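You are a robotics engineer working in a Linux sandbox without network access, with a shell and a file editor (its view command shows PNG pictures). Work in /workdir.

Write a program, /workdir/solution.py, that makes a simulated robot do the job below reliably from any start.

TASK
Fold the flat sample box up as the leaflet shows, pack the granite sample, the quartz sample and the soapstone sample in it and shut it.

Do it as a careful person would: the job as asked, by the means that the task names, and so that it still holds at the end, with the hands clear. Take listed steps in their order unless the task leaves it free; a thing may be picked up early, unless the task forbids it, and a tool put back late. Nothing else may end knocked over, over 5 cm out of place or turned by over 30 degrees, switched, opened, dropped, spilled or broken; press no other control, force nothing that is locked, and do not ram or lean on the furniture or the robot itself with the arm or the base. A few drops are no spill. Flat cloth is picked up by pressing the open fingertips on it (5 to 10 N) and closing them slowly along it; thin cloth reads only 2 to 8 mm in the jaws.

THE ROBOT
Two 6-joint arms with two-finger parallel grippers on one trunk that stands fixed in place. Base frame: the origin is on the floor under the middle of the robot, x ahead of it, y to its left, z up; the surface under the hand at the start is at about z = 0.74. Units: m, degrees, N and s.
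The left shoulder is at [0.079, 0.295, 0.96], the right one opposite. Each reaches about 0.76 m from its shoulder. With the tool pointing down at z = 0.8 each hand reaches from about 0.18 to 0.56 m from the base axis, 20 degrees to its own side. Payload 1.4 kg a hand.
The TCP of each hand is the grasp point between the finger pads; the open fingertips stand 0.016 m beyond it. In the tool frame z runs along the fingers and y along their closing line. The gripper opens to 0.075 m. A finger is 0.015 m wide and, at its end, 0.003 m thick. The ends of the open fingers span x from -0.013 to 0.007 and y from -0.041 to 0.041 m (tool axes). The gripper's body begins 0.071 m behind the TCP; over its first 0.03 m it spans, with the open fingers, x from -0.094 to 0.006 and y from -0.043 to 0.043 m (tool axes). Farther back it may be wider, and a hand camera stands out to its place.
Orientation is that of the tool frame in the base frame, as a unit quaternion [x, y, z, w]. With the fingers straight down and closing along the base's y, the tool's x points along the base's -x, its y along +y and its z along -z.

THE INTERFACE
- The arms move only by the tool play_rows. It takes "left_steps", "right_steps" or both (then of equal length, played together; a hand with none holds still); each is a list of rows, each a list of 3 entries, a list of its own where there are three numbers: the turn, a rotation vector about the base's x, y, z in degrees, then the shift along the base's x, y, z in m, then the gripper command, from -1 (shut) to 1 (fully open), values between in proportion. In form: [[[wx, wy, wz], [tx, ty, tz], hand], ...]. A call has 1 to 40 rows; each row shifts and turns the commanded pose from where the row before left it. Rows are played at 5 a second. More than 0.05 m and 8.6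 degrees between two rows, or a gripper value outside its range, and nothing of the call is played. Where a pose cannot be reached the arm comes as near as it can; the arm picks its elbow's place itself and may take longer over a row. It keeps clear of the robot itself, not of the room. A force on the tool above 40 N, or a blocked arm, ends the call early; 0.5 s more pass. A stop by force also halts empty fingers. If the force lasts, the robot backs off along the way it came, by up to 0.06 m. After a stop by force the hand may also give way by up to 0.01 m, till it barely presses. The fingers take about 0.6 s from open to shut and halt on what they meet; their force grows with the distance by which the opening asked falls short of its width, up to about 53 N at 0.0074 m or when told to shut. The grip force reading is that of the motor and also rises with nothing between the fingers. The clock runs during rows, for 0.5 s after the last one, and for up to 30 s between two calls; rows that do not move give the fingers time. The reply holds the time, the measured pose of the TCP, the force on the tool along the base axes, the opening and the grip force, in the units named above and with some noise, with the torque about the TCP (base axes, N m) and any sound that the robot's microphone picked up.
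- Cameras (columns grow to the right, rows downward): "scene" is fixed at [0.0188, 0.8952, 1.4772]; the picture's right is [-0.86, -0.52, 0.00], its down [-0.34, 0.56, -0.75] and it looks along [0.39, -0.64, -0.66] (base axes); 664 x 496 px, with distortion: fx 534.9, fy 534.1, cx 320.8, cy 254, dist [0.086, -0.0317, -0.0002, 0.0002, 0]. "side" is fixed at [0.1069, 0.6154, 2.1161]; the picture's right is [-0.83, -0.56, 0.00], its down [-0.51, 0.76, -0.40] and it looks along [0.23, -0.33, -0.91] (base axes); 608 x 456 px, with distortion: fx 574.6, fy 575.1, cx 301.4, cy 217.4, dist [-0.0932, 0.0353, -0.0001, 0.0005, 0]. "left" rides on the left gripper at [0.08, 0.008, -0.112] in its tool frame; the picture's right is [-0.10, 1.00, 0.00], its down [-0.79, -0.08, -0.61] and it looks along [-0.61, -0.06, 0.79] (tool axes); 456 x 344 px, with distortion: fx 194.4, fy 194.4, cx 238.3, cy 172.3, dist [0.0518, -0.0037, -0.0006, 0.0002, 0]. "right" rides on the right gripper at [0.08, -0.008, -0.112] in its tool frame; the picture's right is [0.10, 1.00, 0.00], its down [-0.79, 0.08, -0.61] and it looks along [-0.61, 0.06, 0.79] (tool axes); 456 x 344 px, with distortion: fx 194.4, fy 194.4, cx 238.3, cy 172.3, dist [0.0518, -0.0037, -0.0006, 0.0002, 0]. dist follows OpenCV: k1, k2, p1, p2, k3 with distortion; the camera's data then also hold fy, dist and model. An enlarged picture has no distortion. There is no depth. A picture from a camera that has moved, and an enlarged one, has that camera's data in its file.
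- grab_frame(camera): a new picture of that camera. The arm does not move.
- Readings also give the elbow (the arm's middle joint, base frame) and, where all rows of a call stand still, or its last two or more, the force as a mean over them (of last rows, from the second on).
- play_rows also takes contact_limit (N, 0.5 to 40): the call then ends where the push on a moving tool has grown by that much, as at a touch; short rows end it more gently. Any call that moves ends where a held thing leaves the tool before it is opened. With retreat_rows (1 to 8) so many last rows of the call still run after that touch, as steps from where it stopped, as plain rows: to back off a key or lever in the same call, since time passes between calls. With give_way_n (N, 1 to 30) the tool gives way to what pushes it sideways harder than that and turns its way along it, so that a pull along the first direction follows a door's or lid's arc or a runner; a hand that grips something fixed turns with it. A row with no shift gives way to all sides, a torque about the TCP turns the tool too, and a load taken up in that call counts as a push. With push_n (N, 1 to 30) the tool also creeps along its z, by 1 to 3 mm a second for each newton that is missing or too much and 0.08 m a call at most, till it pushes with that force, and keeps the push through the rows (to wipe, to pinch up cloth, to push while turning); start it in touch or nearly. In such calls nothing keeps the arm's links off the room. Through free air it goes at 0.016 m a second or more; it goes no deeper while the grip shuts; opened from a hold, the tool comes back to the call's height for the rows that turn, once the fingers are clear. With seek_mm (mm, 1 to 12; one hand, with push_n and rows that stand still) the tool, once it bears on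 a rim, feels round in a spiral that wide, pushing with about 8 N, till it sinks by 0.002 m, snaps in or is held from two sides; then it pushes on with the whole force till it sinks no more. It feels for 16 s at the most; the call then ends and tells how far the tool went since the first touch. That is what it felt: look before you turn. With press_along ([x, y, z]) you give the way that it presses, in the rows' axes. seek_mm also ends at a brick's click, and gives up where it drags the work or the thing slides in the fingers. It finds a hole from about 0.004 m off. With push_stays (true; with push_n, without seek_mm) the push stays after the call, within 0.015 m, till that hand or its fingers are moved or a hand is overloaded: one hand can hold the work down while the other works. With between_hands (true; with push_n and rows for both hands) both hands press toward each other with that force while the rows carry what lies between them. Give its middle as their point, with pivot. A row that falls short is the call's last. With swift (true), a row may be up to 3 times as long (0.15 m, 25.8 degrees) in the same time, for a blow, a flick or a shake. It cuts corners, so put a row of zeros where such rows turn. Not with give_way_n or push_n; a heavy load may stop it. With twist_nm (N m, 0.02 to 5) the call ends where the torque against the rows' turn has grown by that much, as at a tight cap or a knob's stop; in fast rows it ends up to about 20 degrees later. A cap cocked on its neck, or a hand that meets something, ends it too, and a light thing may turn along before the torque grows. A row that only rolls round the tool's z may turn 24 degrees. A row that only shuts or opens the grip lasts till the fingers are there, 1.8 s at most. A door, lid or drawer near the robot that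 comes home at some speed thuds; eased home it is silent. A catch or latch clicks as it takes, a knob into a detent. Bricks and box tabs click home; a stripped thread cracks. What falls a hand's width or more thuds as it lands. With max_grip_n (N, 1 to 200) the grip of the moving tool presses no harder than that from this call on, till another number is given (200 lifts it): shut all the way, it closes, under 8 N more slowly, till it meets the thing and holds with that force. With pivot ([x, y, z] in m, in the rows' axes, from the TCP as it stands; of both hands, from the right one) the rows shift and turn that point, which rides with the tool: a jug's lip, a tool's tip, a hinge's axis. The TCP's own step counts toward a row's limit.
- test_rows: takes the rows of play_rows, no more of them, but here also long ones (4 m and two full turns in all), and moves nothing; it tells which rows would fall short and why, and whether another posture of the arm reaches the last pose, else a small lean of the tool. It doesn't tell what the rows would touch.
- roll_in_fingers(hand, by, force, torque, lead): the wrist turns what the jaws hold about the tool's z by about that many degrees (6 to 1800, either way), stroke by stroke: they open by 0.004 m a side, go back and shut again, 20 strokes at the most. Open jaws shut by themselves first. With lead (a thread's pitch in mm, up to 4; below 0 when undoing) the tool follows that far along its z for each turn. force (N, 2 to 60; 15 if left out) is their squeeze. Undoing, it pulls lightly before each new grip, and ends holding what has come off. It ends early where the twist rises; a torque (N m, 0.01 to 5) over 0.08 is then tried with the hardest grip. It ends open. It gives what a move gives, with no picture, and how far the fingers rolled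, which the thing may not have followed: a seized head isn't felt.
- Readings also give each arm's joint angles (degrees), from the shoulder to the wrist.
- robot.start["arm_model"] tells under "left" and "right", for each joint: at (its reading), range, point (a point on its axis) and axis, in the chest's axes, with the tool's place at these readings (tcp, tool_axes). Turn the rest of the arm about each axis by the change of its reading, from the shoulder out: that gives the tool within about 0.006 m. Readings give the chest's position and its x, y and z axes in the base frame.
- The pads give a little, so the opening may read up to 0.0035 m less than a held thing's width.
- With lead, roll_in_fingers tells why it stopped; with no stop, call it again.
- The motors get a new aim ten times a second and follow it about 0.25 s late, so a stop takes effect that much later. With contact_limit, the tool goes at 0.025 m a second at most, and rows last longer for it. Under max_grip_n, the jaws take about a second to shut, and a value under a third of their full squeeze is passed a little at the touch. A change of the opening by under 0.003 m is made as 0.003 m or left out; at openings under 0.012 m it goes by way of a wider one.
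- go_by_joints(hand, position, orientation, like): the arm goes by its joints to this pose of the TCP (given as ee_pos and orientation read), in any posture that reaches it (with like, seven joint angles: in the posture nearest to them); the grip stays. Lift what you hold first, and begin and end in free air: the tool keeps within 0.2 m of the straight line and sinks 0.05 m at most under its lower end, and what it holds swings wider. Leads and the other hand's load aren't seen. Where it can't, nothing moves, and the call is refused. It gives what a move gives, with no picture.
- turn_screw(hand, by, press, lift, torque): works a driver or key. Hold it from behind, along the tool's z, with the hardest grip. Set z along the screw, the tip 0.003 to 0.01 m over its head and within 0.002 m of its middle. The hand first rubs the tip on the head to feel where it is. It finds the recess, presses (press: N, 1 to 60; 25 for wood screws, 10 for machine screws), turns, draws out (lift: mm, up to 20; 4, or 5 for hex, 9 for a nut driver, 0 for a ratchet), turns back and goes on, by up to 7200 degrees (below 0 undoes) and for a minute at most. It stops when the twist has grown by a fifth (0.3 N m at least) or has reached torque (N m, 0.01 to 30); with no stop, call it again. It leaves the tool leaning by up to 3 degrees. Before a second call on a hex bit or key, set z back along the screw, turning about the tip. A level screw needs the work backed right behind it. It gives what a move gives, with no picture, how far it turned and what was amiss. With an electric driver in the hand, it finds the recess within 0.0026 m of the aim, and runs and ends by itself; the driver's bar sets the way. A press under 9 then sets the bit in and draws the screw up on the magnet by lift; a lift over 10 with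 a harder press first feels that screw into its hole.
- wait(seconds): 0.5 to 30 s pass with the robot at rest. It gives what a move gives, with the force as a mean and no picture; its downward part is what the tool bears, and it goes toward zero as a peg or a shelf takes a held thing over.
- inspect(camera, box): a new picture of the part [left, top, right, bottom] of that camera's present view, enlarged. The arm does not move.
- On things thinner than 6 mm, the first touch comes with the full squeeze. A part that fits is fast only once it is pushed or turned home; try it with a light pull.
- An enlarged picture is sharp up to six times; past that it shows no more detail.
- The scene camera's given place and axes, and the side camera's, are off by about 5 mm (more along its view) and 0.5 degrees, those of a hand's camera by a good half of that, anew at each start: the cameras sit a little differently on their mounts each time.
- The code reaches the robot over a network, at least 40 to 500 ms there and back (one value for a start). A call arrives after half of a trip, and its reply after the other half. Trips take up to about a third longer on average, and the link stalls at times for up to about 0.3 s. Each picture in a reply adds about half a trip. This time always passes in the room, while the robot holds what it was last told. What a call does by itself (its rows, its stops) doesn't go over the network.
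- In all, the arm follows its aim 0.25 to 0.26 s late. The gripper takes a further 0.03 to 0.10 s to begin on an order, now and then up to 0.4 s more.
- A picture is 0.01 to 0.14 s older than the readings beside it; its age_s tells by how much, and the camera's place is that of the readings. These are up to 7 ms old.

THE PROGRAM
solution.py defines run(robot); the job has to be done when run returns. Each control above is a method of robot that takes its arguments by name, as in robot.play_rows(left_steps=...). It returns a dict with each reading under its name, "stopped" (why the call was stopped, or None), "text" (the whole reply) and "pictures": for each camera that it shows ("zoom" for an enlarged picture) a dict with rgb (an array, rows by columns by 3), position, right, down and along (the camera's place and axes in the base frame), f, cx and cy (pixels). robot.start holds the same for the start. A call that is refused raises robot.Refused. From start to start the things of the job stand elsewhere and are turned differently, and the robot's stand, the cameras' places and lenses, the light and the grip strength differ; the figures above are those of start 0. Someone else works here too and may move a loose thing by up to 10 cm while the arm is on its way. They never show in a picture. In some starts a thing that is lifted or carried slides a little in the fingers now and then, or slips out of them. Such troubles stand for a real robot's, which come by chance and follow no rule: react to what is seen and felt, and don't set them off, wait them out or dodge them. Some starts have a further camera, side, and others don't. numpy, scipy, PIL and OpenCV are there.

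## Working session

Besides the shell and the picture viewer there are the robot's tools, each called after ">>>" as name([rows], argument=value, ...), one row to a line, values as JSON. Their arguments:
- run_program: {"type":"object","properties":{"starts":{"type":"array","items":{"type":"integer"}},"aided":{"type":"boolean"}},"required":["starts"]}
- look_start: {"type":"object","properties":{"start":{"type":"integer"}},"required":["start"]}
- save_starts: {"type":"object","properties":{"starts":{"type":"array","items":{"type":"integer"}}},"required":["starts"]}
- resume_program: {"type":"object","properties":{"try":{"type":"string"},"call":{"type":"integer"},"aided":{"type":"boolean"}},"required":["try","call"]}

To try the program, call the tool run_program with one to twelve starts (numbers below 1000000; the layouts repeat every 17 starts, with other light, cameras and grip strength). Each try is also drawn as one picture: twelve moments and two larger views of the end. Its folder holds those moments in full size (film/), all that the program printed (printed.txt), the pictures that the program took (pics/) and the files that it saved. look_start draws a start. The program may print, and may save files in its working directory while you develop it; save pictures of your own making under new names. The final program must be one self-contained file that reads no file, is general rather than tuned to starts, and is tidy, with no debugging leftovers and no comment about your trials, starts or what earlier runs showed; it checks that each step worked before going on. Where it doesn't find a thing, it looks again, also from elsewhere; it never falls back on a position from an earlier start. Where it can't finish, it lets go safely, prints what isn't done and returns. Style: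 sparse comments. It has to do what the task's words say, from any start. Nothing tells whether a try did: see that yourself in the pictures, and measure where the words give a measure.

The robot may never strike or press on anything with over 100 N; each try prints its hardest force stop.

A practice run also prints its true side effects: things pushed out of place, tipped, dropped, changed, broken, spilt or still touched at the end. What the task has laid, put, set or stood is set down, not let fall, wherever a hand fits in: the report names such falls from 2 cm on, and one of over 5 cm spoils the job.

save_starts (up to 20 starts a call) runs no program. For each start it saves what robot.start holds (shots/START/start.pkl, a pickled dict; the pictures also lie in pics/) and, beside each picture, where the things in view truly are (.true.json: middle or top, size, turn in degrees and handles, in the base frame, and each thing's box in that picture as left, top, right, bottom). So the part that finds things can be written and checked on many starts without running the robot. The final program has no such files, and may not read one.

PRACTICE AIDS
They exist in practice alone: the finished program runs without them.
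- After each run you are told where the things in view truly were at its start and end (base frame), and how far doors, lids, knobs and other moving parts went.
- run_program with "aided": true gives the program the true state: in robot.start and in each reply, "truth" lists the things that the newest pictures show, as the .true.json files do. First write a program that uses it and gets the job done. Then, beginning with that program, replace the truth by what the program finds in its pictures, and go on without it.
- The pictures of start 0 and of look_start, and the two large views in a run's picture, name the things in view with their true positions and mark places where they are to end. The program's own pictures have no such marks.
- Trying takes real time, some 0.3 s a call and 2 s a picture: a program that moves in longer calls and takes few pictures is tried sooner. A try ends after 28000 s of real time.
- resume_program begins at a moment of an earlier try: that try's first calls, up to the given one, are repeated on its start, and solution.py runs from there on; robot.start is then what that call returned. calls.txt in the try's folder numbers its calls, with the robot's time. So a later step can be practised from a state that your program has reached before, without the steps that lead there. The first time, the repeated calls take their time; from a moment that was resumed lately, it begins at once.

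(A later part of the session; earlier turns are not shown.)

```bash
cd /workdir && cat src/j_fold.py
```

```text
# ---------------------------------------------------------------- folding

def bends(name):
    return [{name: a} for a in range(-48 if name in EARS else 0, 113, 4)]


FRONTS = [{'front': f, 'top': c / 2, 'inner': c / 2} for f in range(0, 91, 10) for c in (0, 15, 40, 65, 90, 115, 145, 180)]
LOCKED = {'front': 90, 'top': 88, 'inner': 92, 'left': 90, 'right': 90, 'left front ear': 90, 'right front ear': 90}
SHUT = {'back': 88, 'lid': 93, 'flap': 85, 'left wing': 90, 'right wing': 90}
AJAR = {'back': 53, 'lid': 48, 'flap': 52}
LIDS = [{'back': back, 'lid': lid} for back in range(48, 89, 10) for lid in range(3, 94, 10)]


def need(worth, what):
    if worth < -.3:
        raise Trouble('there is no room to ' + what)


class Folder(Worker):
    """The single folds. The left hand folds; the right one pins the card and sweeps the lid over."""

    def plan_crease(self, box, name):
        options = []
        for hand, stance in itertools.product(SIDE, itertools.product((0, .025, -.025), (0, 8, -8, 16, -16), (1, -1))):
            ways = [Lever(box, name, stance, rest).bent(angle) for rest, angle in ((0, 0), (14, 72), (60, 160))]
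            options.append((abs(stance[0]) * 3 + abs(stance[1]) / 50, hand, ways, stance))
        return self.choose(options, [box.folded({name: angle}) for angle in (0, 72, 150)])

    def crease(self, name, least, aim):
        """Overbend a panel in stages until it stays at the angle aimed at."""
        if self.box.angle[name] >= least:
            return
        worth, hand, stance, _ = self.plan_crease(self.box, name)
        log('crease', name, hand, stance, '%.2f' % worth)  #dbg
        need(worth, 'fold the ' + name)
        self.park(OTHER[hand])
        self.travel(hand, Lever(self.box, name, stance, 0).way(0, OPEN, up=.07))
        self.look(hand, loose=2)
        self.shapes = bends(name)
        full = np.interp(aim, *SPRING[::-1])
        for _ in range(9):
            rest = max(self.box.angle[name], 0)
            if rest >= least:
                return self.withdraw(hand)
            goal = 36 if rest < 9 else min(full, Lever(self.box, name, stance, rest).reach())
            reached = self.bend(hand, name, stance, rest, goal)
            for ear in EARS:
                if ear.startswith(name) and reached > 135:
                    self.world.expect(ear, min(self.box.angle[ear], (138 - reached) * .9), 6)
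            self.check((hand, 'scene'), {name: max(rest, np.interp(reached, *SPRING))}, 3 if reached > 110 else 5)
            lack = aim - self.box.angle[name]
            if goal >= full and reached > full - 10 and lack < 25:
                least -= 2 * (full >= 170 and rest > 75)
                full = min(full + lack, 170)
        raise Trouble('the %s does not stay folded' % name)

    def bend(self, name, panel, stance, rest, goal):
        hand, lever = self.hands[name], Lever(self.box, panel, stance, rest)
        self.glide(name, lever.way(lever.tilt, OPEN, up=.015))
        self.look(name)
        lever = Lever(self.box, panel, stance, rest)
        seat = 7 * (rest < 9)
        self.settle(name, lever.way(lever.tilt, OPEN, up=.004), .0015)
        self.work(name, [lever.way(lever.tilt, OPEN, press=3, seat=.4 * seat), lever.way(lever.tilt, OPEN, press=20, seat=seat)],
                  pace=.01)
        angle = rest
        if rest < 9:
            pry_log(self, name, panel, lever, angle)  #dbg
            # A flat panel is lifted by its edge, through the friction of a light squeeze.
            self.jaws(name, 0, max_grip_n=14)
            slack = max(hand.gap - lever.shape(rest)[1], -.005)
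            pry_log(self, name, panel, lever, angle)  #dbg
            while angle < goal - 4 and hand.gap > lever.shape(angle)[1] + slack - .007:
                if not self.follow({name: [lever.bent(a, True) for a in angle + np.arange(1.5, 10, 1.5)]}, pace=.01):
                    break
                angle += 9
                pry_log(self, name, panel, lever, angle)  #dbg
        else:
            angles = np.linspace(rest, goal, int((goal - rest) / 3) + 2)
            for part in [angles] if goal < 110 else [angles[:-7], angles[-7:], [goal] * 8]:
                if not self.follow({name: [lever.bent(a) for a in part]}, pace=.01, max_grip_n=14):
                    break
                angle = part[-1] if goal < 110 else lever.reached(self.here(name), hand.gap)
        state(self, name, '  bend %s %.0f->%.0f' % (panel, rest, angle), panel)  #dbg
        tilt = lever.shape(angle)[0]
        gaps = np.linspace(hand.gap, OPEN, int((OPEN - hand.gap) / .012) + 2)[1:]
        self.work(name, [lever.way(tilt, gap, press=14) for gap in gaps]
                  + [lever.way(tilt, OPEN, press=3), lever.way(tilt, OPEN, up=.015)], max_grip_n=200)
        hand.trim *= 0
        return angle

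    def plan_ears(self, box, names):
        """Worth, the lean for each ear, and the right hand's pose on the lid."""
        best = -9, None, None
        for away in (0, 12, 24):
            worth, leans, ways = 1 - away / 100, {}, []
            for name in names:
                angles = min(box.angle[name], 0) - 30, 50, 105, 155
                choices = (away,) if 'back' in name else (0, 12, -12, -24)
                options = [(abs(lean) / 150, 'left', ear_ways(box, name, lean, angles), lean) for lean in choices]
                value, _, leans[name], path = self.choose(options, [box.folded({name: a}) for a in angles])
                worth, ways = min(worth, value), ways + path
            if worth > best[0]:
                value, hold = self.plan_hold('right', box, grid((-.04, 0, .04), (.22, .245, .27)), (0, 12, 24, 36), .07, 20,
                                             self.swept('left', ways))
                best = max(best, (min(worth, value), leans, hold), key=lambda plan: plan[0])
        return best

    def fold_ears(self):
        names = [name for name in EARS if self.box.angle[name] < 78]
        if names:
            worth, leans, hold = self.plan_ears(self.box, names)
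            log('ears', leans, '%.2f' % worth)  #dbg
            need(worth, 'fold the ears')
            self.park('left')
            self.pin('right', hold)
            for name in names:
                self.fold_ear(name, leans[name])
            self.park('left')
            self.unpin()

    def fold_ear(self, name, lean):
        self.travel('left', ear_ways(self.box, name, lean, [self.box.angle[name] - 32])[0].moved(Z * .055))
        self.shapes = bends(name)
        self.look('left', shapes=self.shapes)
        for goal in (154, 162, 168, 168):
            box = self.box
            first = box.angle[name] - 32
            self.glide('left', ear_ways(box, name, lean, [first])[0].moved(Z * .055))
            self.settle('left', ear_ways(box, name, lean, [first])[0], .002)
            self.stroke('left', ear_ways(box, name, lean, np.linspace(first + 10, goal, 18)), every=6, most=6, gain=.6, pace=.012)
            state(self, 'left', '  ear %s' % goal, name, 'left', 'right')  #dbg
            self.call('wait', seconds=2)
            self.work('left', ear_ways(box, name, lean, np.linspace(145, 60, 7)))
            state(self, 'left', '  released', name, 'left', 'right')  #dbg
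            self.withdraw('left', Z * .055)
            self.check(('left', 'scene'), {name: 86})
            if self.box.angle[name] >= 78:
                return
        raise Trouble('the %s does not stay folded' % name)

    def plan_front(self, box):
        """Worth, the left hand's stance, and the right hand's pose on the floor."""
        keys, options = ROLL[[0, 4, 7, 11]], []
        boxes = [box.folded(dict(zip(('front', 'top', 'inner'), angles))) for angles in [(0, 0, 0), *keys[:, :3]]]
        for stance in itertools.product((0, 10, -10, 15), (1, -1)):
            ways = [front_way(box, stance, *LIFT[0])] + [roll_way(box, stance, *key) for key in keys]
            ways[1] = ways[1].moved(Z * .025 - box.v * .015)
            options.append((abs(stance[0]) / 100, 'left', ways, stance))
        worth, _, stance, ways = self.choose(options, boxes)
        options = [(abs(prop[2] - 38) / 150 + (prop[1] - .025) * 7, 'right', [prop_way(box, prop)], prop)
                   for prop in itertools.product(SIDE, (.025, .035, .045, .055), (32, 38, 44, 50), (1,))]
        value, _, prop, _ = self.choose(options, [box], self.swept('left', ways))
        return min(worth, value), stance, prop

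    def front_shape(self):
        angle = self.box.angle
        return angle['front'], angle['top'] + angle['inner']

    def front_locked(self):
        front, curl = self.front_shape()
        return front > 83 and curl > 168

    def fold_front(self):
        """Raise the front wall, roll the inner wall over the ears and press its tabs into the slots."""
        if not self.front_locked():
            worth, stance, prop = self.plan_front(self.box)
            log('front', stance, prop, '%.2f' % worth)  #dbg
            need(worth, 'fold the front wall')
            self.park('left')
            self.prop_wall(prop)
            self.travel('left', front_way(self.box, stance, -190, 60, 12, 55))
            self.look('left')
            self.shapes = FRONTS
            for _ in range(3):
                if self.front_shape()[0] < 15:
                    self.lift_front(stance)
            if self.front_shape()[0] < 15:
                raise Trouble('the front wall does not come up')
            self.roll_front(stance)
            self.lock_front(stance)
            self.hold = 'right', prop_way(self.box, prop, PROP + OPEN, 4)
            self.follow({'right': [prop_way(self.box, prop, PROPPED, 8), self.hold[1]]})
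            self.unpin()
        self.seat_front()

    def prop_wall(self, stance):
        """Pin the floor and hold a side wall upright, as a stop for the front wall."""
        wide = PROP + OPEN
        self.travel('right', prop_way(self.box, stance, wide).moved(Z * .055))
        self.look('right')
        box = self.box
        way = prop_way(box, stance, wide)
        self.settle('right', way.moved(Z * .008), .0015)
        self.follow({'right': [way.moved(0 * Z), way, way]}, pace=.01)
        self.follow({'right': [prop_way(box, stance, u) for u in (.108, .102, .098, PROPPED, PROPPED)]}, pace=.01)
        self.hold = 'right', prop_way(box, stance)
        self.world.expect(stance[0], 91, 2)
        state(self, 'right', '  propped', 'left', 'right')  #dbg

    def lift_front(self, stance):
        box = self.box
        self.glide('left', front_way(box, stance, -186, 25, 12, 55))
        self.look('left')
        box = self.box
        self.settle('left', front_way(box, stance, -180, 4, 12, 55), .001)
        keys = [LIFT[0]] * 3 + keyed(LIFT, (3, 3, 2, 2, 2, 3, 3))
        self.stroke('left', [front_way(box, stance, *key) for key in keys], every=3, gain=0, pace=.008)
        state(self, 'left', '  lifted', 'front', 'top', 'inner')  #dbg
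        self.work('left', [front_way(box, stance, *key) for key in LEAVE])
        self.hands['left'].trim *= 0
        self.check(('left', 'scene'), {'front': 27, 'top': 1, 'inner': 1})

    def roll_front(self, stance):
        box, (front, curl) = self.box, self.front_shape()
        ways = [roll_way(box, stance, *key) for key in roll_keys(front, max(curl, 2))]
        toward = rot(-box.u, max(front + curl, 90)) @ Z
        self.glide('left', ways[0].moved(-toward * .018 + Z * .025))
        self.settle('left', ways[0].moved(-toward * .012), .001)
        self.settle('left', ways[0].moved(-toward * .003), .001)
        self.stroke('left', ways[1:], pace=.008)

    def lock_front(self, stance):
        """Squeeze the double wall shut by small strokes, then draw the inner wall down with the pads."""
        box, hand, clicks = self.box, self.hands['left'], self.clicks

        def way(tilt, z, gap, ask=0., press=0.):
            return front_way(box, stance, -83.5, z, tilt, gap * 1000, up=-press, ask=ask * 1000)

        self.jaws('left', 0)
        for _ in range(6):
            state(self, 'left', '  squeezed', 'front', 'top', 'inner')  #dbg
            if not .0096 < hand.gap < .022:
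                break
            self.work('left', [way(8, 15, hand.gap, press=4)] * 2)
            self.work('left', [way(5, 15, hand.gap + .003, hand.gap + .005)] * 2)
            self.settle('left', way(1, 8, hand.gap - .003, hand.asked), .001)
            self.work('left', [way(1, 8, .011)] * 2)
            self.jaws('left', 0, rows=5)
        if not .007 < hand.gap < .0105:
            raise Trouble('the inner wall does not come down')
        for again in range(4):
            if again:
                self.work('left', [way(0, 8, .009)] * 2)
                self.jaws('left', .014, rows=4)
                self.settle('left', way(0, 17, .012, .014), .0015)
            self.jaws('left', 0, rows=10, max_grip_n=12)
            self.work('left', [way(0, 8, .009, press=press) for press in (10, 15, 20, 24, 28, 28, 28)])
            state(self, 'left', '  drawn', 'front', 'top', 'inner')  #dbg
            if self.clicks >= clicks + 2:
                break
        self.work('left', [way(0, 8, .009)] * 2)
        self.jaws('left', .022, rows=4, max_grip_n=200)
        self.withdraw('left', Z * .075)
        self.check(('left', 'scene'), LOCKED, 3)

    def seat_front(self):
        self.travel('left', horn_way(self.box, -5, up=.03))
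        self.look('left')
        if self.front_locked():
            self.land('left', lambda box: horn_way(box, -5, 12))
            box = self.box
            self.follow({'left': [horn_way(box, -5, press) for press in (20, 27, 33, 33, 33, 33)]}, pace=.01)
            state(self, 'left', '  seated', 'front', 'top', 'inner')  #dbg
            self.follow({'left': [horn_way(box, -5, 10), horn_way(box, -5)]})
            self.withdraw('left')
            self.check(('left', 'scene'), LOCKED, 3)
        if not self.front_locked():
            raise Trouble('the front wall does not stay locked')

    def plan_swing(self, box):
        angles = 0, 50, 98
        options = [(abs(stance[0]) * 3 + abs(stance[1]) / 100, 'left', [swing_way(box, stance, a, .003) for a in angles], stance)
                   for stance in itertools.product((0, .03, -.03), (0, 15, -15, 30, -30), (1, -1))]
        return self.choose(options, [box.folded({'back': a}) for a in angles])

    def raise_lid(self):
        """Take the lid by its flap and bend the back wall up, so that the lid stays raised."""
        if self.box.angle['back'] > 35:
            return
        worth, _, stance, _ = self.plan_swing(self.box)
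        log('swing', stance, '%.2f' % worth)  #dbg
        need(worth, 'raise the lid')
        self.park('right')
        way = swing_way(self.box, stance, self.box.angle['back'], .035)
        self.travel('left', way.moved(-way.R[:, 2] * .045))
        self.look('left')
        box, first = self.box, max(self.box.angle['back'], 0)
        self.shapes = bends('back')
        self.settle('left', swing_way(box, stance, first, .035), .002)
        self.jaws('left', 0, max_grip_n=30)
        if self.hands['left'].gap < .001:
            raise Trouble('the flap is not in the fingers')
        self.stroke('left', [swing_way(box, stance, a, 0, 1) for a in np.linspace(first + 4, 100, 25)],
                    every=5, most=1.5, gain=.3, pace=.015)
        state(self, 'left', '  swung', 'back', 'lid', 'flap')  #dbg
        self.call('wait', seconds=2)
        self.work('left', [swing_way(box, stance, a, 0, .3) for a in np.linspace(95, 52, 10)])
        self.jaws('left', .04, max_grip_n=200)
        self.withdraw('left', -self.here('left').R[:, 2] * .045)
        self.world.expect('back', 48, 5)
        self.travel('left', horn_way(box, 42, up=.04))
        self.check(('left', 'scene', 'side'), {'back': 48, 'lid': 3, 'flap': box.angle['flap']})
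        if self.box.angle['back'] <= 35:
            raise Trouble('the lid does not stay raised')

    def plan_sweep(self, box):
        options = [(abs(stance[0] - .02) * 3 + abs(stance[1]) / 100, 'right', [sweep_way(box, stance, *key) for key in SWEEP[::3]], stance)
                   for stance in itertools.product((0, .02, .04), (0, -15, -25), (1, -1))]
        return self.choose(options, [box.folded({'back': back, 'lid': lid}) for back, lid in ((48, 0), (90, 0), (90, 70))])

    def shut_lid(self):
        """The right hand sweeps the lid over; the flap slides down the left hand's fingers into the box."""
        worth, _, stance, _ = self.plan_sweep(self.box)
        log('sweep', stance, '%.2f' % worth)  #dbg
        need(worth, 'shut the lid')
        self.travel('left', horn_way(self.box, 42, up=.025))
        self.look('left', loose=2)
        self.land('left', lambda box: horn_way(box, 42, 18))
        self.hold = 'left', horn_way(self.box, 42, 18)
        state(self, 'left', '  horn set')  #dbg
        first = sweep_way(self.box, stance, *SWEEP[0])
        self.travel('right', first.moved(self.box.v * .07))
        self.glide('right', first)
        self.look('right', loose=.3)
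        self.shapes = LIDS
        self.stroke('right', [sweep_way(self.box, stance, *key) for key in keyed(SWEEP, [3])], gain=.4, pace=.012)
        state(self, 'right', '  over', 'back', 'lid', 'flap', 'left wing', 'right wing')  #dbg
        self.hold = None
        self.expect(AJAR, 6)
        self.tuck(stance)
        self.park('right')
        self.withdraw('left')
        self.inspect_lid()

    def tuck(self, stance):
        box = self.box

        def both(lean, inward, z, press):
            self.follow({'left': [horn_way(box, lean, 24, inward)] * 2, 'right': [sweep_way(box, stance, -15, z, -2, -press)] * 2},
                        pace=.01, turn=4)
            state(self, 'left', '  horn %d' % lean, 'back', 'lid', 'flap')  #dbg
            state(self, 'right', '       ')  #dbg
            return self.here('right').tip[2] - TABLE

        def lid(z, press):
            self.follow({'right': [sweep_way(box, stance, -15, z, -2, -press, 58)] * 2}, pace=.01)

        for key in ((32, 2, 78, 3), (22, 3.5, 76, 4), (12, 4.5, 74, 5), (4, 4.5, 72, 6)):
            high = both(*key)
        for press in (8, 10, 12, 14, 16):
            if both(4, 4.5, 64, press) < high - .012:
                break
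        for key in ((12, 3, 60, 11), (22, 2, 58, 11), (28, 1, 56, 5)):
            low = both(*key)
        if low > .066:
            lid(75, 0)
            self.withdraw('right', Z * .05 + box.v * .1)
            raise Trouble('the flap does not go in')
        self.follow({'left': [horn_way(box, *key) for key in ((30, 12), (33, 5), (35, 0))]})
        self.withdraw('left', Z * .02 - box.v * .04)
        state(self, 'right', '  horn off', 'back', 'lid', 'flap')  #dbg
        for z, press in ((50, 6), (46.5, 10), (46.5, 15)):
            lid(z, press)
        self.call('wait', seconds=2)
        lid(46.5, 0)
        self.withdraw('right')

    def inspect_lid(self):
        """The lid is shut if card covers the whole top and lies level."""
        self.expect(SHUT, 3)
        self.shapes = ()
        self.travel('left', self.lookout('left', -8))
        views = self.look('left', 'scene', 'side', loose=2)
        P = np.array([self.box.at(u, v, .047) for u, v in grid(np.linspace(-.075, .075, 12), np.linspace(-.055, .06, 8))])
        covers = [(view.read(view.cardness(), P) > 0).sum() / view.sees(P).sum() for view in views if view.sees(P).mean() > .5]
        log('  covers', fmt(covers, 2), '%.0f %.0f' % (self.box.angle['back'], self.box.angle['lid']))  #dbg
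        self.park('left')
        if max(covers, default=0) < .8 or self.box.angle['back'] + self.box.angle['lid'] < 174:
            self.expect(AJAR, 6)
            self.shapes = LIDS
            raise Trouble('the lid does not stay shut')
```

```bash
cd /workdir && cat src/k_job.py; cat dev/wrap.py dev/har.py dev/looks.py dev/off.py mk.sh lg
```

```text
# ---------------------------------------------------------------- the job

LOOKOUTS = (('right', 5, NEAR), ('left', 30, NEAR), ('left', 25, FAR), ('left', -5, FAR), ('left', -30, FAR),
            ('left', -25, NEAR), ('left', -60, NEAR), ('right', 25, FAR), ('right', 50, NEAR))
LID_FOLDS = {'left wing': (86, 95), 'right wing': (86, 95), 'flap': (46, 55)}     # least angle, angle aimed at
ANYWHERE = grid(np.arange(.2, .65, .025), np.arange(-.15, .5, .025), [TABLE]), np.arange(-180, 180, 8)
BENCH = .383, .318, -178
BERTHS = .055, -.055, 0
CARRY = TABLE + .043


class Job(Folder):

    def __init__(self, robot):
        super().__init__(robot)
        for name in SIDE:
            self.world.fit_mount(self.view(name, robot.start['pictures'][name]), self.hands[name].gap)
        self.room, self.stones, self.tours = None, {}, 0

    def tour(self):
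        """Pictures of the whole table from both hands and the fixed cameras, a little differently each time."""
        views, offset = [], (0, 9, -9)[self.tours % 3]
        self.tours += 1
        for name, turn, pitch in (*LOOKOUTS, ('right', PARKING['right'] - offset, NEAR)):
            hand, start = self.hands[name], self.hands[name].posture
            way = np.radians([turn + offset, *pitch, 90, 0]) - start
            steps = np.linspace(0, 1, int(abs(way).max() / .08) + 2)[1:]
            if not self.play({name: [(hand.command(start + way * t), OPEN) for t in steps]}, pace=.045, turn=8):
                raise Trouble('the %s hand was stopped on its way' % name)
            if len(views) < len(LOOKOUTS):
                views.append(self.picture(name))
        return views + self.pictures(self.fixed, grid((.2, .8), (-.4, .7), [TABLE]))

    def locate(self, views, centres, yaws):
        """Find the box anew among the given places and turns."""
        p, yaw = find_card(views, self.box, centres, yaws)
        poses = [(p, yaw)] + [(p + .135 * rot(Z, yaw) @ Y, yaw + 180)] * (len(yaws) > 30)
        trials = [self.world.trial(views, self.shapes, self.world.near(views, *pose)) for pose in poses]
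        log('locate', ['%.2f' % t[0] for t in trials])  #dbg
        if not (self.world.accept(views, max(trials, key=lambda trial: trial[0])) and self.world.update(views)):
            raise Trouble('the box is not to be found')

    def survey(self):
        first = [] if self.tours else [self.view(name, picture) for name, picture in self.robot.start['pictures'].items()]
        views = first + self.tour()
        for name in {view.name for view in views}:
            own = [view for view in views if view.name == name]
            colour = table_colour(own)
            if colour is None:
                views = [view for view in views if view.name != name]
            else:
                self.tables[name] = colour
                for view in own:
                    view.table = colour
        self.locate(views, *ANYWHERE)
        self.room = Room(views, self.box)
        self.find_samples(views)

    def find_samples(self, views):
        places = grid(np.arange(.2, .72, .006), np.arange(-.42, .56, .006), [TABLE + .008])
        found = [s for s in find_stones(views, places[self.room.distance(places, True) > .01], range(0, 180, 10)) if s.score > .47]
        found = [refine_stone(views, stone, .008) or stone for stone in found[:4]]
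        unlike = {(name, stone): stone.unlike(name, views) for name in TINTS for stone in found}
        picks = itertools.permutations(found + [None] * (len(TINTS) - len(found)), len(TINTS))
        best = min(picks, key=lambda pick: sum(unlike.get(pair, 0) for pair in zip(TINTS, pick)))
        self.stones = {name: stone for name, stone in zip(TINTS, best) if stone}
        log_stones(self, found)  #dbg

    def recover(self):
        """After a setback: find the box again, and what now stands around it."""
        if self.room is None:
            return
        box, steps = self.box, np.arange(-.13, .131, .02)
        for name in NAMES[1:]:
            self.world.loosen(5 + PANEL[name], np.radians(3))
        for name in SIDE:
            self.park(name)
        views = self.tour()
        try:
            self.locate(views, box.p + grid(steps, steps, [0]), box.yaw + np.arange(-48, 49, 8))
        except Trouble:
            self.locate(views, *ANYWHERE)
        self.room = Room(views, self.box)
        self.find_samples(views)

    # ------------------------------------------------------------ bringing the blank to where both hands can work

    def crowding(self, box, poses, margin=.03):
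        """How closely things, or the table's near edge, press on the card at each pose (x, y, yaw)."""
        Q = (box.rim()[RIM_HINGE == 0][::2] - box.p) @ box.R
        c, s = cos(poses[:, 2:]), sin(poses[:, 2:])
        P = np.stack([poses[:, :1] + c * Q[:, 0] - s * Q[:, 1], poses[:, 1:2] + s * Q[:, 0] + c * Q[:, 1],
                      TABLE + Q[:, 2] + 0 * c], -1)
        return (np.maximum(1 - self.room.distance(P) / margin, 0) ** 3 + np.clip(.15 - P[..., 0], 0, .05)).sum(1)

    def choose_bench(self, room_for, slack):
        """A pose with the lid toward the right hand that gives room for a fold; None if the present one will do."""
        box = self.box
        poses = np.vstack([np.r_[box.p[:2], box.yaw % 360 - 360],
                           grid(np.arange(.335, .42, .012), np.arange(.27, .39, .012), np.arange(-188, -166, 4))])
        costs = self.crowding(box, poses, .02) / 3 + (((poses - BENCH) / (.08, .1, 30)) ** 2).sum(1)
        if costs[0] < .6 and room_for(box) > .5:
            return None
        costs[0] -= slack
        best = -9, 0
        for i in np.argsort(costs)[:90]:
            if .65 - costs[i] > best[0]:
                best = max(best, (min(room_for(box.placed(poses[i], poses[i, 2])), .65) - costs[i], i))
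        log('bench', fmt(poses[best[1]], 3), '%.2f cost %.2f' % (best[0] + costs[best[1]], costs[best[1]]), 'stay' * (not best[1]))  #dbg
        return poses[best[1]] if (abs(poses[best[1]] - poses[0]) > (.007, .007, 2.5)).any() else None

    def route(self, box, goal):
        """Poses that slide the box to the goal, keeping it off the other things."""
        step = np.array([.02, .02, 5])
        low = np.array([-5, -20, -36])
        shape = np.array([16, 26, 72])
        cells = grid(*[range(n) for n in shape]).astype(int)
        poses = goal + (cells + low) * step
        toll = 1 + 3 * self.crowding(box, poses) + 300 * np.maximum(.31 - poses[:, 0], 0)
        links = []
        for move in grid(*[(-1, 0, 1)] * 3).astype(int)[14:]:
            ends = (cells + move) % (99, 99, shape[2])
            a = np.flatnonzero((ends < shape).all(1))
            b = np.ravel_multi_index(ends[a].T, shape)
            links.append((norm(move * (1, 1, .8)) * (toll[a] + toll[b]), a, b))
        cost, a, b = (np.concatenate(column) for column in zip(*links))
        before = csgraph.dijkstra(csr_matrix((cost, (a, b)), shape=(len(cells),) * 2), False,
                                  np.ravel_multi_index(-low, shape), True)[1]
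        here = np.r_[box.p[:2], box.yaw]
        path, i = [here], norm(wrap(poses - here) / step).argmin()
        while before[i] >= 0:
            i = before[i]
            path.append(path[-1] + wrap(poses[i] - path[-1]))
        path = np.array(path + [path[-1] + wrap(goal - path[-1])] * (len(path) == 1))
        path[1:-1] = (path[:-2] + path[1:-1] + path[2:]) / 3
        return path

    def plan_drag(self, boxes):
        """The grip on a standing side wall that takes the box farthest along its route."""
        best = 0, None, None, 0
        walls = [wall for wall in SIDE if boxes[0].angle[wall] > 65]
        for name, stance in itertools.product(SIDE, itertools.product(walls, (0, .035, -.035), (0, 18, -18), (1, -1))):
            other, count, least = self.parked(OTHER[name]), 0, 1
            for box in boxes:
                worth = self.rate(name, [wall_way(box, stance, .02)], [box], other, .25)
                if worth <= .25:
                    break
                count, least = count + 1, min(least, worth)
            value = count + 2 * least - abs(stance[1]) * 30 - abs(stance[2]) / 15 + 3 * (count == len(boxes))
            if count > 1 and value > best[0]:
                best = value, name, stance, count
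        return best[1:]

    def place_box(self, room_for):
        for leg in range(10):
            box, bench = self.box, self.choose_bench(room_for, .15 + .1 * leg)
            if bench is None:
                return
            boxes = [box.placed(pose, pose[2]) for pose in self.route(box, bench)]
            name, stance, count = self.plan_drag(boxes)
            log('drag', name, stance, count, len(boxes), fmt(wrap(np.r_[box.p[:2], box.yaw] - bench), 3))  #dbg
            if name is None:
                return
            self.drag(name, stance, boxes[:count])

    def drag(self, name, stance, boxes):
        self.park(OTHER[name])
        self.travel(name, wall_way(self.box, stance, .035).moved(Z * .05))
        self.look(name, loose=2)
        self.glide(name, wall_way(self.box, stance, .035))
        self.jaws(name, 0, max_grip_n=35)
        if not .0005 < self.hands[name].gap < .006:
            raise Trouble('the wall is not in the fingers')
        self.follow({name: [wall_way(box, stance, 0) for box in boxes[1:] + boxes[-1:]]}, pace=.015, turn=4)
        self.jaws(name, .035, max_grip_n=200)
        asked, here = wall_way(boxes[-1], stance, 0), self.here(name)
        turn = np.degrees(rlog(here.R @ asked.R.T)[2])
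        self.world.put(here.p + rot(Z, turn) @ (boxes[-1].p - asked.p), boxes[-1].yaw + turn, .012, 5)
        self.withdraw(name)
        self.look(name, 'scene', 'side')

    def raise_sides(self):
        for name in sorted(SIDE, key=lambda name: -self.plan_crease(self.box, name)[0]):
            if max(self.box.angle[wall] for wall in SIDE) > 65 and self.plan_crease(self.box, name)[0] < .7:
                self.place_box(lambda box: self.plan_crease(box, name)[0])
            self.crease(name, 76, 85)

    # ------------------------------------------------------------ the samples

    def berth_of(self, stone):
        """The berth in the box that a stone lies in, if any."""
        u, v, _ = (stone.p - self.box.p) @ self.box.R
        straight = abs(wrap(stone.yaw - self.box.yaw, 180)) < 12
        return next((berth for berth in BERTHS if straight and abs(u - berth) < .013 and abs(v) < .03), None)

    def plan_carry(self, name, stone, goals):
        """The best grip and path from a stone to one of the goals, each a list of places to pass."""
        box, options = self.box, []
        for stops in goals:
            places = [np.r_[s.p[:2], s.yaw] for s in [stone, *stops]]
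            path = []
            for a, b in zip(places, places[1:]):
                path += list(np.linspace(a, b, int(max(norm(b[:2] - a[:2]) / .02, abs(b[2] - a[2]) / 7)) + 2)[1:])
            path = [Stone(np.r_[x, y, CARRY], yaw) for x, y, yaw in path]
            for stance in itertools.product((1, -1), (0, 10, -10, 20, -20, 28, -28)):
                ways = [stone_way(stone, stance, .064, up) for up in (0, .06)]
                ways += [stone_way(s, stance, .045) for s in path[3::4] + stops[-1:]]
                options.append((abs(stance[1]) / 70 + len(path) / 200, name, ways, (stance, stops[-1], path)))
        return self.choose(options, [box])

    def plan_berthing(self, stone, berth):
        box, goals = self.box, []
        u, v, _ = (stone.p - box.p) @ box.R
        gates = [(0, .008)] if abs(u) < .1 and abs(v) < .08 else [(0, .17), (0, .008)]
        turn = wrap(box.yaw - stone.yaw, 180)
        for yaw in stone.yaw + turn + np.array([0, -180 * np.sign(turn)]):
            goals.append([Stone(box.at(*gate, THICK), yaw) for gate in gates + [(berth, .008)]])
        return self.plan_carry('left', stone, goals)

    def plan_relay(self, stone, berth):
        """A carry by the right hand on to the flat lid, where the left hand can take the stone."""
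        box = self.box
        turns = wrap(box.yaw - stone.yaw + np.array([0, 30, -30, 60, -60]), 180)
        spots = [Stone(box.at(0, v, THICK), stone.yaw + turn) for v in (.21, .24) for turn in turns]
        goals = [[spot] for spot in spots if self.plan_berthing(spot, berth)[0] > .3]
        return self.plan_carry('right', stone, goals)

    def sight_stone(self, name, sample, reach=.016):
        """Correct a sample's place by the hand's own camera."""
        stone = refine_stone([self.picture(name)], self.stones[sample], reach, 15)
        log_stone(self, sample, stone)  #dbg
        if stone is None or stone.score < .35:
            raise Trouble('the %s sample is not where it was' % sample)
        self.stones[sample] = stone
        return stone

    def carry(self, sample, name, stance, goal, path):
        hand = self.hands[name]

        def keep(ways, **options):
            self.work(name, ways, **options)
            if not .035 < hand.gap < .048:
                raise Trouble('the %s sample is not in the fingers' % sample)

        self.park(OTHER[name])
        self.travel(name, stone_way(self.stones[sample], stance, .066, .065))
        stone = self.sight_stone(name, sample)
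        self.settle(name, stone_way(stone, stance, .066, .035), .0015)
        stone.p[2] = TABLE
        self.glide(name, stone_way(stone, stance, .066), pace=.01)
        stone.p[2] += np.clip((self.here(name).p - stone_way(stone, stance, 0).p)[2] - .003, 0, 1)
        state(self, name, '  support %.1f' % ((stone.p[2] - TABLE) * 1000))  #dbg
        if stone.p[2] > TABLE + .02:
            raise Trouble('the fingers do not get down beside the %s sample' % sample)
        self.follow({name: [stone_way(stone, stance, .066)] * 2})
        self.jaws(name, 0)
        keep([stone_way(stone, stance, 0, up, -2.3 * min(1, up / .01)) for up in np.linspace(0, CARRY - stone.p[2], 5)[1:]])
        keep([stone_way(s, stance, 0, 0, -2.3) for s in path])
        keep([stone_way(goal, stance, 0, up, -2.3) for up in (.03, .022, .014, .008, .004, 0)], pace=.008)
        keep([stone_way(goal, stance, 0, 0, 4)] * 2)
        state(self, name, '  down')  #dbg
        self.jaws(name, .05, rows=2)
        self.follow({name: [stone_way(goal, stance, .05)]})
        self.withdraw(name, Z * .07)
        self.stones[sample] = goal
        self.sight_stone(name, sample)

    def pack(self):
        for sample in TINTS:
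            if sample not in self.stones:
                raise Trouble('the %s sample is not to be found' % sample)
            if self.berth_of(self.stones[sample]) is not None:
                continue
            taken = [self.berth_of(stone) for stone in self.stones.values()]
            berth = next(berth for berth in BERTHS if berth not in taken)
            worth, name, plan, _ = self.plan_berthing(self.stones[sample], berth)
            if worth < .3:
                value, name, relay, _ = self.plan_relay(self.stones[sample], berth)
                log('relay', sample, '%.2f %.2f' % (worth, value), relay and relay[0])  #dbg
                if value > worth:
                    need(value, 'take the %s sample' % sample)
                    self.carry(sample, 'right', *relay)
                    worth, name, plan, _ = self.plan_berthing(self.stones[sample], berth)
            log('berth', sample, '%.2f' % worth, plan and plan[0])  #dbg
            need(worth, 'pack the %s sample' % sample)
            self.carry(sample, 'left', *plan)
            self.look('left', 'scene')
        if any(self.berth_of(stone) is None for stone in self.stones.values()):
            raise Trouble('a sample lies askew in the box')

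    def crease_lid(self):
        for name, angles in LID_FOLDS.items():
            self.crease(name, *angles)

    def steps(self):
        """What is to be done, how, and how much room a pose of the box gives for it."""
        def shutting(box):
            horn = self.rate('left', [horn_way(box, 42, 18), horn_way(box, 4, 18)], [box.folded({'back': 48, 'lid': 0})])
            return min(self.plan_sweep(box)[0], horn)

        return [('find the blank', self.survey, None),
                ('raise the side walls', self.raise_sides, None),
                ('fold the ears in', self.fold_ears, lambda box: self.plan_ears(box, EARS)[0]),
                ('fold the front wall', self.fold_front, lambda box: self.plan_front(box)[0]),
                ('pack the samples', self.pack, lambda box: 1),
                ("fold the lid's wings and flap", self.crease_lid,
                 lambda box: min(self.plan_crease(box, name)[0] for name in LID_FOLDS)),
                ('raise the lid', self.raise_lid, lambda box: min(self.plan_swing(box)[0], shutting(box))),
                ('shut the lid', self.shut_lid, lambda box: min(shutting(box) * 3, 1))]

    def attempt(self, step, room_for):
        for again in range(6):
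            try:
                if again:
                    self.recover()
                if room_for:
                    self.place_box(room_for)
                return step()
            except (Trouble, self.robot.Refused) as trouble:
                log('TROUBLE', trouble)  #dbg
                on_trouble(self, trouble)  #dbg
                self.let_go()
                reason = trouble
        raise Trouble(reason)


def run(robot):
    job = Job(robot)
    steps = job.steps()
    for i, (_, *step) in enumerate(steps):
        try:
            job.attempt(*step)
        except Trouble as trouble:
            print('Not done: %s (%s).' % (', '.join(what for what, *_ in steps[i:]), trouble))
            return
    print('The samples are packed and the box is shut.')


# ================================================================ development harness
import pickle, glob, sys, io, traceback, time
np.set_printoptions(precision=4,suppress=True,linewidth=200)
LOG=open('log.txt','w')
def log(*a): print(*a,file=LOG,flush=True)
def fmt(v,n=1): return '['+' '.join('%.*f'%(n,x) for x in np.ravel(v))+']'
TRUE_NAME={'flap':'lid flap','front':'front wall','top':'wall top','inner':'inner wall','back':'back wall','left':'left side','right':'right side','left wing':'left lid wing','right wing':'right lid wing'}
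class Proxy:
    def __init__(s,robot):
        s.r=robot; s.start=robot.start; s.Refused=robot.Refused; s.n=0; s.T={}; s.fresh={}; s.clock=0; s.note(robot.start)
    def note(s,r):
        if 'truth' in r:
            s.fresh={t['name'].replace('flat sample box ',''):t for t in r['truth']}; s.T.update(s.fresh)
        s.clock=r.get('clock',getattr(s,'clock',0))
    def __getattr__(s,name):
        if name.startswith('_'): raise AttributeError(name)
        def f(**k):
            s.n+=1; r=getattr(s.r,name)(**k); s.note(r)
            odd={a:b for a,b in r.items() if a not in s.start and a not in('truth','pictures') and not any(w in a for w in('stops so far','stopped','allow a turn','taken','times;','mean force','mean_force'))}
            if r.get('stopped') or odd: log('   #%d'%s.n,name,'STOP' if r.get('stopped') else '',str(r.get('stopped') or '')[:160],str(odd)[:260])
            for line in r.get('text','').split('\n'):
                if any(w in line.lower() for w in ('click','sound','heard','thud','crack','snap')): log('   #%d'%s.n,'SOUND',line[:200])
            return r
        return f
    def angles(s): return {n:s.T[TRUE_NAME.get(n,n)]['now'] for n in NAMES[1:] if 'now' in s.T.get(TRUE_NAME.get(n,n),{})}
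def short(d): return ' '.join('%s=%.0f'%(''.join(w[0] for w in n.split()) if ' ' in n else n,a) for n,a in d.items() if abs(a)>.9)
class _P(pickle.Pickler):
    def persistent_id(s,o):
        if isinstance(o,Proxy): return 'robot'
        if isinstance(o,type) and globals().get(o.__name__) is o and o.__name__ not in('Rotation','cKDTree'): return o.__name__
    def reducer_override(s,o):
        c=type(o)
        if not isinstance(o,(type,Proxy)) and globals().get(c.__name__) is c and hasattr(o,'__dict__') and c.__name__ not in('Rotation','cKDTree'):
            import copyreg; return copyreg._reconstructor,(c,object,None),o.__dict__
        return NotImplemented
class _U(pickle.Unpickler):
    def persistent_load(s,i): return s.robot if i=='robot' else globals()[i]
def checkpoint(B,tag):
    r=B.robot; _P(open('ck_%d.pkl'%r.n,'wb')).dump((B,r.n,r.T,list(r.start))); log('== checkpoint',tag,'call',r.n,'t',r.clock,'|',short(r.angles()))
def restore(robot,run,n):
    u=_U(open(glob.glob('/workdir/runs/%s*/ck_%d.pkl'%(run,n))[0],'rb')); u.robot=robot
    B,robot.n,T,keys=u.load(); robot.T={**T,**robot.T}; robot.start={**dict.fromkeys(keys),**robot.start}; [B.__dict__.setdefault(k,v) for k,v in DEFAULTS.items()]; return B
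def dump(o,name): _P(open(name,'wb')).dump(o)
def lag_log(B,rows,reply):
    for h in SIDE:
        H=B.hands[h]; p,R=H.arm.fk(H.aim); d=norm(p-H.pose[0]); a=np.degrees(norm(rlog(R@H.pose[1].T)))
        if not reply['stopped'] and d>.15 and d>LAGMAX[0]+.003 or not reply['stopped'] and a>27 and a>LAGMAX[1]+.5:
            LAGMAX[:]=np.maximum(LAGMAX,(d,a))
            if LAGS: log('   lagmax #%d'%B.robot.n,lag(B,h))
LAGMAX=np.zeros(2); LAGS=False
def auto(robot):
    import re
    for f in sorted(glob.glob('/workdir/runs/*/log.txt'))[::-1]:
        for m in re.finditer(r'== checkpoint .* call (\d+) t ([\d.]+)',open(f).read()):
            if abs(float(m[2])-robot.start['clock'])<.06:
                d=f.split('/')[-2]; B=load_(d,int(m[1]))
                if norm(B.hands['left'].pose[0]-robot.start['left_ee_pos'])<.002: log('resumed',d,m[1]); return d,int(m[1])
def load_(run,n):
    u=_U(open(glob.glob('/workdir/runs/%s*/ck_%d.pkl'%(run,n))[0],'rb')); u.robot=None; return u.load()[0]
def after(B,name,tag=None):
    f=getattr(type(B),name)
    def g(s,*a,**k):
        r=f(s,*a,**k); s.args=a; checkpoint(s,tag or name); return r
    setattr(type(B),name,g)
DEFAULTS={'clicks':0}
def where(B,tag):
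    B.picture('scene',B.box.rim()); t=truebox(B); box=B.box
    log('   @',tag,'#%d'%B.robot.n,'true',fmt(np.array(t['centre'][:2])*1000,0),t['yaw'],'est',fmt(box.p[:2]*1000,0),'%.1f'%box.yaw,*['%s tip %s F %s'%(h[0],fmt(B.here(h).tip*1000-[0,0,740],0),fmt(B.hands[h].force,0)) for h in SIDE],lag(B,'right'))
def spy(B,name):
    f=getattr(type(B),name)
    def g(s,*a,**k):
        try: return f(s,*a,**k)
        finally: where(s,name)
    setattr(type(B),name,g)
WATCH=('front','top','inner','back','lid','flap','left front ear'); TRACE=set(); SAVE=False; FILM=set()
def truebox(B): return B.robot.T.get('flat sample box')
def lag(B,h):
    H=B.hands[h]; p,R=H.arm.fk(H.aim); return '%s lag %.0fmm %.0fdeg q%s'%(h[0],norm(p-H.pose[0])*1000,np.degrees(norm(rlog(R@H.pose[1].T))),fmt(np.degrees(H.aim-H.q),0))
def relax_log(B,h):
    H=B.hands[h]; k=abs(H.aim-H.q)/FRICTION
    if k.max()>5: log('   relax #%d'%B.robot.n,h,fmt(np.degrees(H.aim-H.q)))
def settle_log(B,h,way):
    m=(B.here(h).p-way.p)*1000
    if norm(m)>6: log('   settle #%d'%B.robot.n,sys._getframe(2).f_code.co_name,fmt(m))
def pry_log(B,h,panel,L,angle):
    if not VERBOSE: return
    H=B.hands[h]; w=B.here(h); e=[(w.p+w.R@fingertip(s*L.k,H.gap)-L.pivot) for s in(-1,1)]
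    log('     pry %.0f true %.1f gap %.1f sq %.0f'%(angle,B.robot.angles()[panel],H.gap*1000,H.squeeze),'inner',fmt([e[0]@L.out*1000,e[0][2]*1000+1.5]),'outer',fmt([e[1]@L.out*1000,e[1][2]*1000+1.5]),'F',fmt([H.force@L.out,H.force[2]],0),'box',fmt(((np.array(truebox(B)['centre'])-B.box.p)@L.out*1000),1))
def trace(B,h,i,miss,extra):
    if sys._getframe(2).f_code.co_name in TRACE:
        H=B.hands[h]; R=B.box.R; a=B.robot.angles()
        log('    ~',i,'miss',fmt(miss@R*1000),'gap %.1f sq %.0f'%(H.gap*1000,H.squeeze),'x',fmt(extra@R),short({n:a[n] for n in a if n in WATCH}),'box',fmt(((np.array(truebox(B)['centre'])-B.box.p)@R*1000)[:2],0))
def state(B,h,tag,*names):
    r=B.robot; H=B.hands[h]; box=B.box; a=r.angles()
    if any(w in tag for w in FILM): B.picture('scene',box.rim())
    log(tag,'#%d'%r.n,'tip',fmt((B.here(h).tip-box.p)@box.R*1000,0),'gap %.1f sq %.0f'%(H.gap*1000,H.squeeze),'F',fmt(H.force@box.R,0),' '.join('%.0f'%a[n] for n in names if n in a))
def log_stone(B,n,s):
    t=B.robot.T.get(n+' sample')
    if s is None or t is None: return log('  stone',n,s and '%.2f'%s.score,t and t['centre'])
    log('  stone',n,'%.2f'%s.score,'err',fmt((s.p-t['centre'])[:2]@rot(Z,s.yaw)[:2,:2]*1000,0),'%.0f'%wrap(s.yaw-t['yaw'],180),'true',fmt((np.array(t['centre'])-B.box.p)@B.box.R*1000,0),t.get('tilt'))
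def log_stones(B,found):
    for n in TINTS: log_stone(B,n,B.stones.get(n))
def on_trouble(B,t):
    log('   at #%d'%B.robot.n,short(B.robot.angles()))
    if STRICT: raise SystemExit
STRICT=False; VERBOSE=False
_update=World.update
def update(W,views,shapes=()):
    r=CUR.robot; before=(W.x.copy(),W.cov.copy()); ok=_update(W,views,shapes); t=truebox(CUR); box=W.box; a=r.angles(); share=W.share; sc=getattr(W,'scores',None)
    if SAVE and (shapes or not ok): dump((W.arms,before,[slim(v) for v in views],shapes,a,t),'look_%d.pkl'%r.n)
    off={n:box.angle[n]-a[n] for n in a if abs(box.angle[n]-a[n])>(5.5 if 'ear' not in n else 10) and not(n in('top','inner') and a.get('top',0)>60 and abs(box.angle['top']+box.angle['inner']-a['top']-a.get('inner',0))<12)}
    err=t and np.r_[(box.p-t['centre'])[:2]*1000,wrap(box.yaw-t['yaw'])]
    new=set(off)-getattr(r,'off',set()) if 'off' in r.__dict__ else off; r.off=set(off)
    if (shapes and (VERBOSE or sc[1]>sc[0]+7)) or new or not ok or share<.4 or (t and norm(err)>10):
        log('  look #%d'%r.n,''.join(v.name[:2] for v in views),'%.2f'%share,fmt(err,0) if t else '',' '.join('%.0f/%.0f'%(box.angle[n],a.get(n,-99)) for n in (shapes[0] if shapes else ())),('sc %.0f %.0f %s'%(sc[0],sc[1],fmt(list(sc[2].values()),0)) if shapes else ''),('OFF '+short(off)) if off else '')
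    return ok
def slim(v):
    import copy; v=copy.copy(v); v.light=v.warmth=None; return v
World.update=update
_hinit=Hand.__init__
def drive(robot,resume=None,first=0,last=99,prep=None):
    global CUR
    t0=time.time(); robot=Proxy(robot)
    CUR=B=restore(robot,*resume) if resume else Job(robot)
    if prep: prep(B)
    try:
        for i,(what,*step) in list(enumerate(B.steps()))[first:last+1]:
            B.attempt(*step)
            if 'steps' not in B.__dict__: checkpoint(B,'%d %s (%.0fs)'%(i,what,time.time()-t0))
        print('DONE')
    except Trouble as t: log('GAVE UP',t); print('GAVE UP',t)
    except SystemExit: print('STRICT')
    except Exception: log(traceback.format_exc()); print('CRASH')
    t=truebox(B); log('end',short(robot.angles()))
exec(open('/workdir/dev/off.py').read())
import sys
def fat(v):
    soft=cv2.GaussianBlur(v.rgb.astype(np.float32),(0,0),.6); v.light=np.log(soft.mean(2)+25); v.warmth=(soft[...,0]-soft[...,2])/(soft.sum(2)+120); return v
def looks(pat):
    for f in sorted(glob.glob('/workdir/runs/%s*/look_*.pkl'%pat),key=lambda f:(f.split('/')[3],int(f.split('_')[-1][:-4]))):
        arms,(x,cov),views,shapes,a,t=load(f); W=World.__new__(World); W.arms,W.x,W.cov=arms,x,cov
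        yield f.split('/')[3][:3]+':'+f.split('_')[-1][:-4],W,[fat(v) for v in views],shapes,a,t
exec(open('/workdir/dev/env3.py').read())
def trace(*a): pass
def state(*a): pass
class Fake:
    def __init__(s,i): s.start=start(i); s.Refused=Exception
class NoRoom:
    def distance(s,P,tall=False): return np.full(P.shape[:-1],1.)
def mk(x,y,yaw,ang={}):
    s=np.zeros(5+len(NAMES)); s[:3]=x,y,TABLE; s[5]=np.radians(yaw); return Box(s).folded(ang)
WALLS={'left':84,'right':84}; EARED={**WALLS,**{n:88 for n in EARS}}
TRAY={n:90 for n in NAMES if 'ear' in n or n in('left','right','front','top','inner')}
READY={**TRAY,'left wing':92,'right wing':92,'flap':55}
def rateall(B,x,y,yaw):
    m=lambda a: mk(x,y,yaw,a); r=[B.plan_crease(m({}),n)[0] for n in SIDE]
    r+=[B.plan_ears(m(WALLS),EARS)[0],B.plan_front(m(EARED))[0]]
    r+=[B.plan_crease(m(TRAY),n)[0] for n in('left wing','right wing')]+[B.plan_crease(m({**READY,'flap':0}),'flap')[0]]
    r+=[B.plan_swing(m(READY))[0],B.plan_sweep(m(READY))[0]]
    b=m({**READY,'back':90,'lid':70}); r+=[B.rate('left',[horn_way(b,42),horn_way(b,-5)],[b,m(TRAY)])]
    return np.array(r)
def log_stones(*a): pass
def log_stone(*a): pass
def job_of(i):
    B0,V,T=load('/tmp/sv%d.pkl'%i); B=Job(Fake(i)); B.world=B0.world; B.room=B0.room; B.hands=B0.hands; return B,V,T
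def relax_log(*a): pass
def job(i):
    f=sorted(glob.glob('/workdir/runs/0[5-9]?_start%d/ck_21.pkl'%i)+glob.glob('/workdir/runs/1??_start%d/ck_21.pkl'%i))
    if f:
        B=load(f[-1])[0]; B.robot=Fake(i); return B
    return job_of(i)[0]
def settle_log(*a): pass
#!/bin/bash
cd /workdir; (for f in src/*.py; do cat $f; echo; echo; done; cat dev/wrap.py dev/har.py -) > solution.py; python3 -m py_compile solution.py
#!/bin/bash
# lg [run prefix glob] [width]
for d in $(ls -d /workdir/runs/${1:-$(ls /workdir/runs | tail -1 | cut -c1-3)}*); do echo "#### $(basename $d)"; sed 's/np.float64//g; s/; the commanded pose is now the measured one//; s/ (the readings are from after the stop)//; s/ {.stopped in row.*//' $d/log.txt | grep -v "play_rows   {'stops so far" | cut -c1-${2:-170}; done
```

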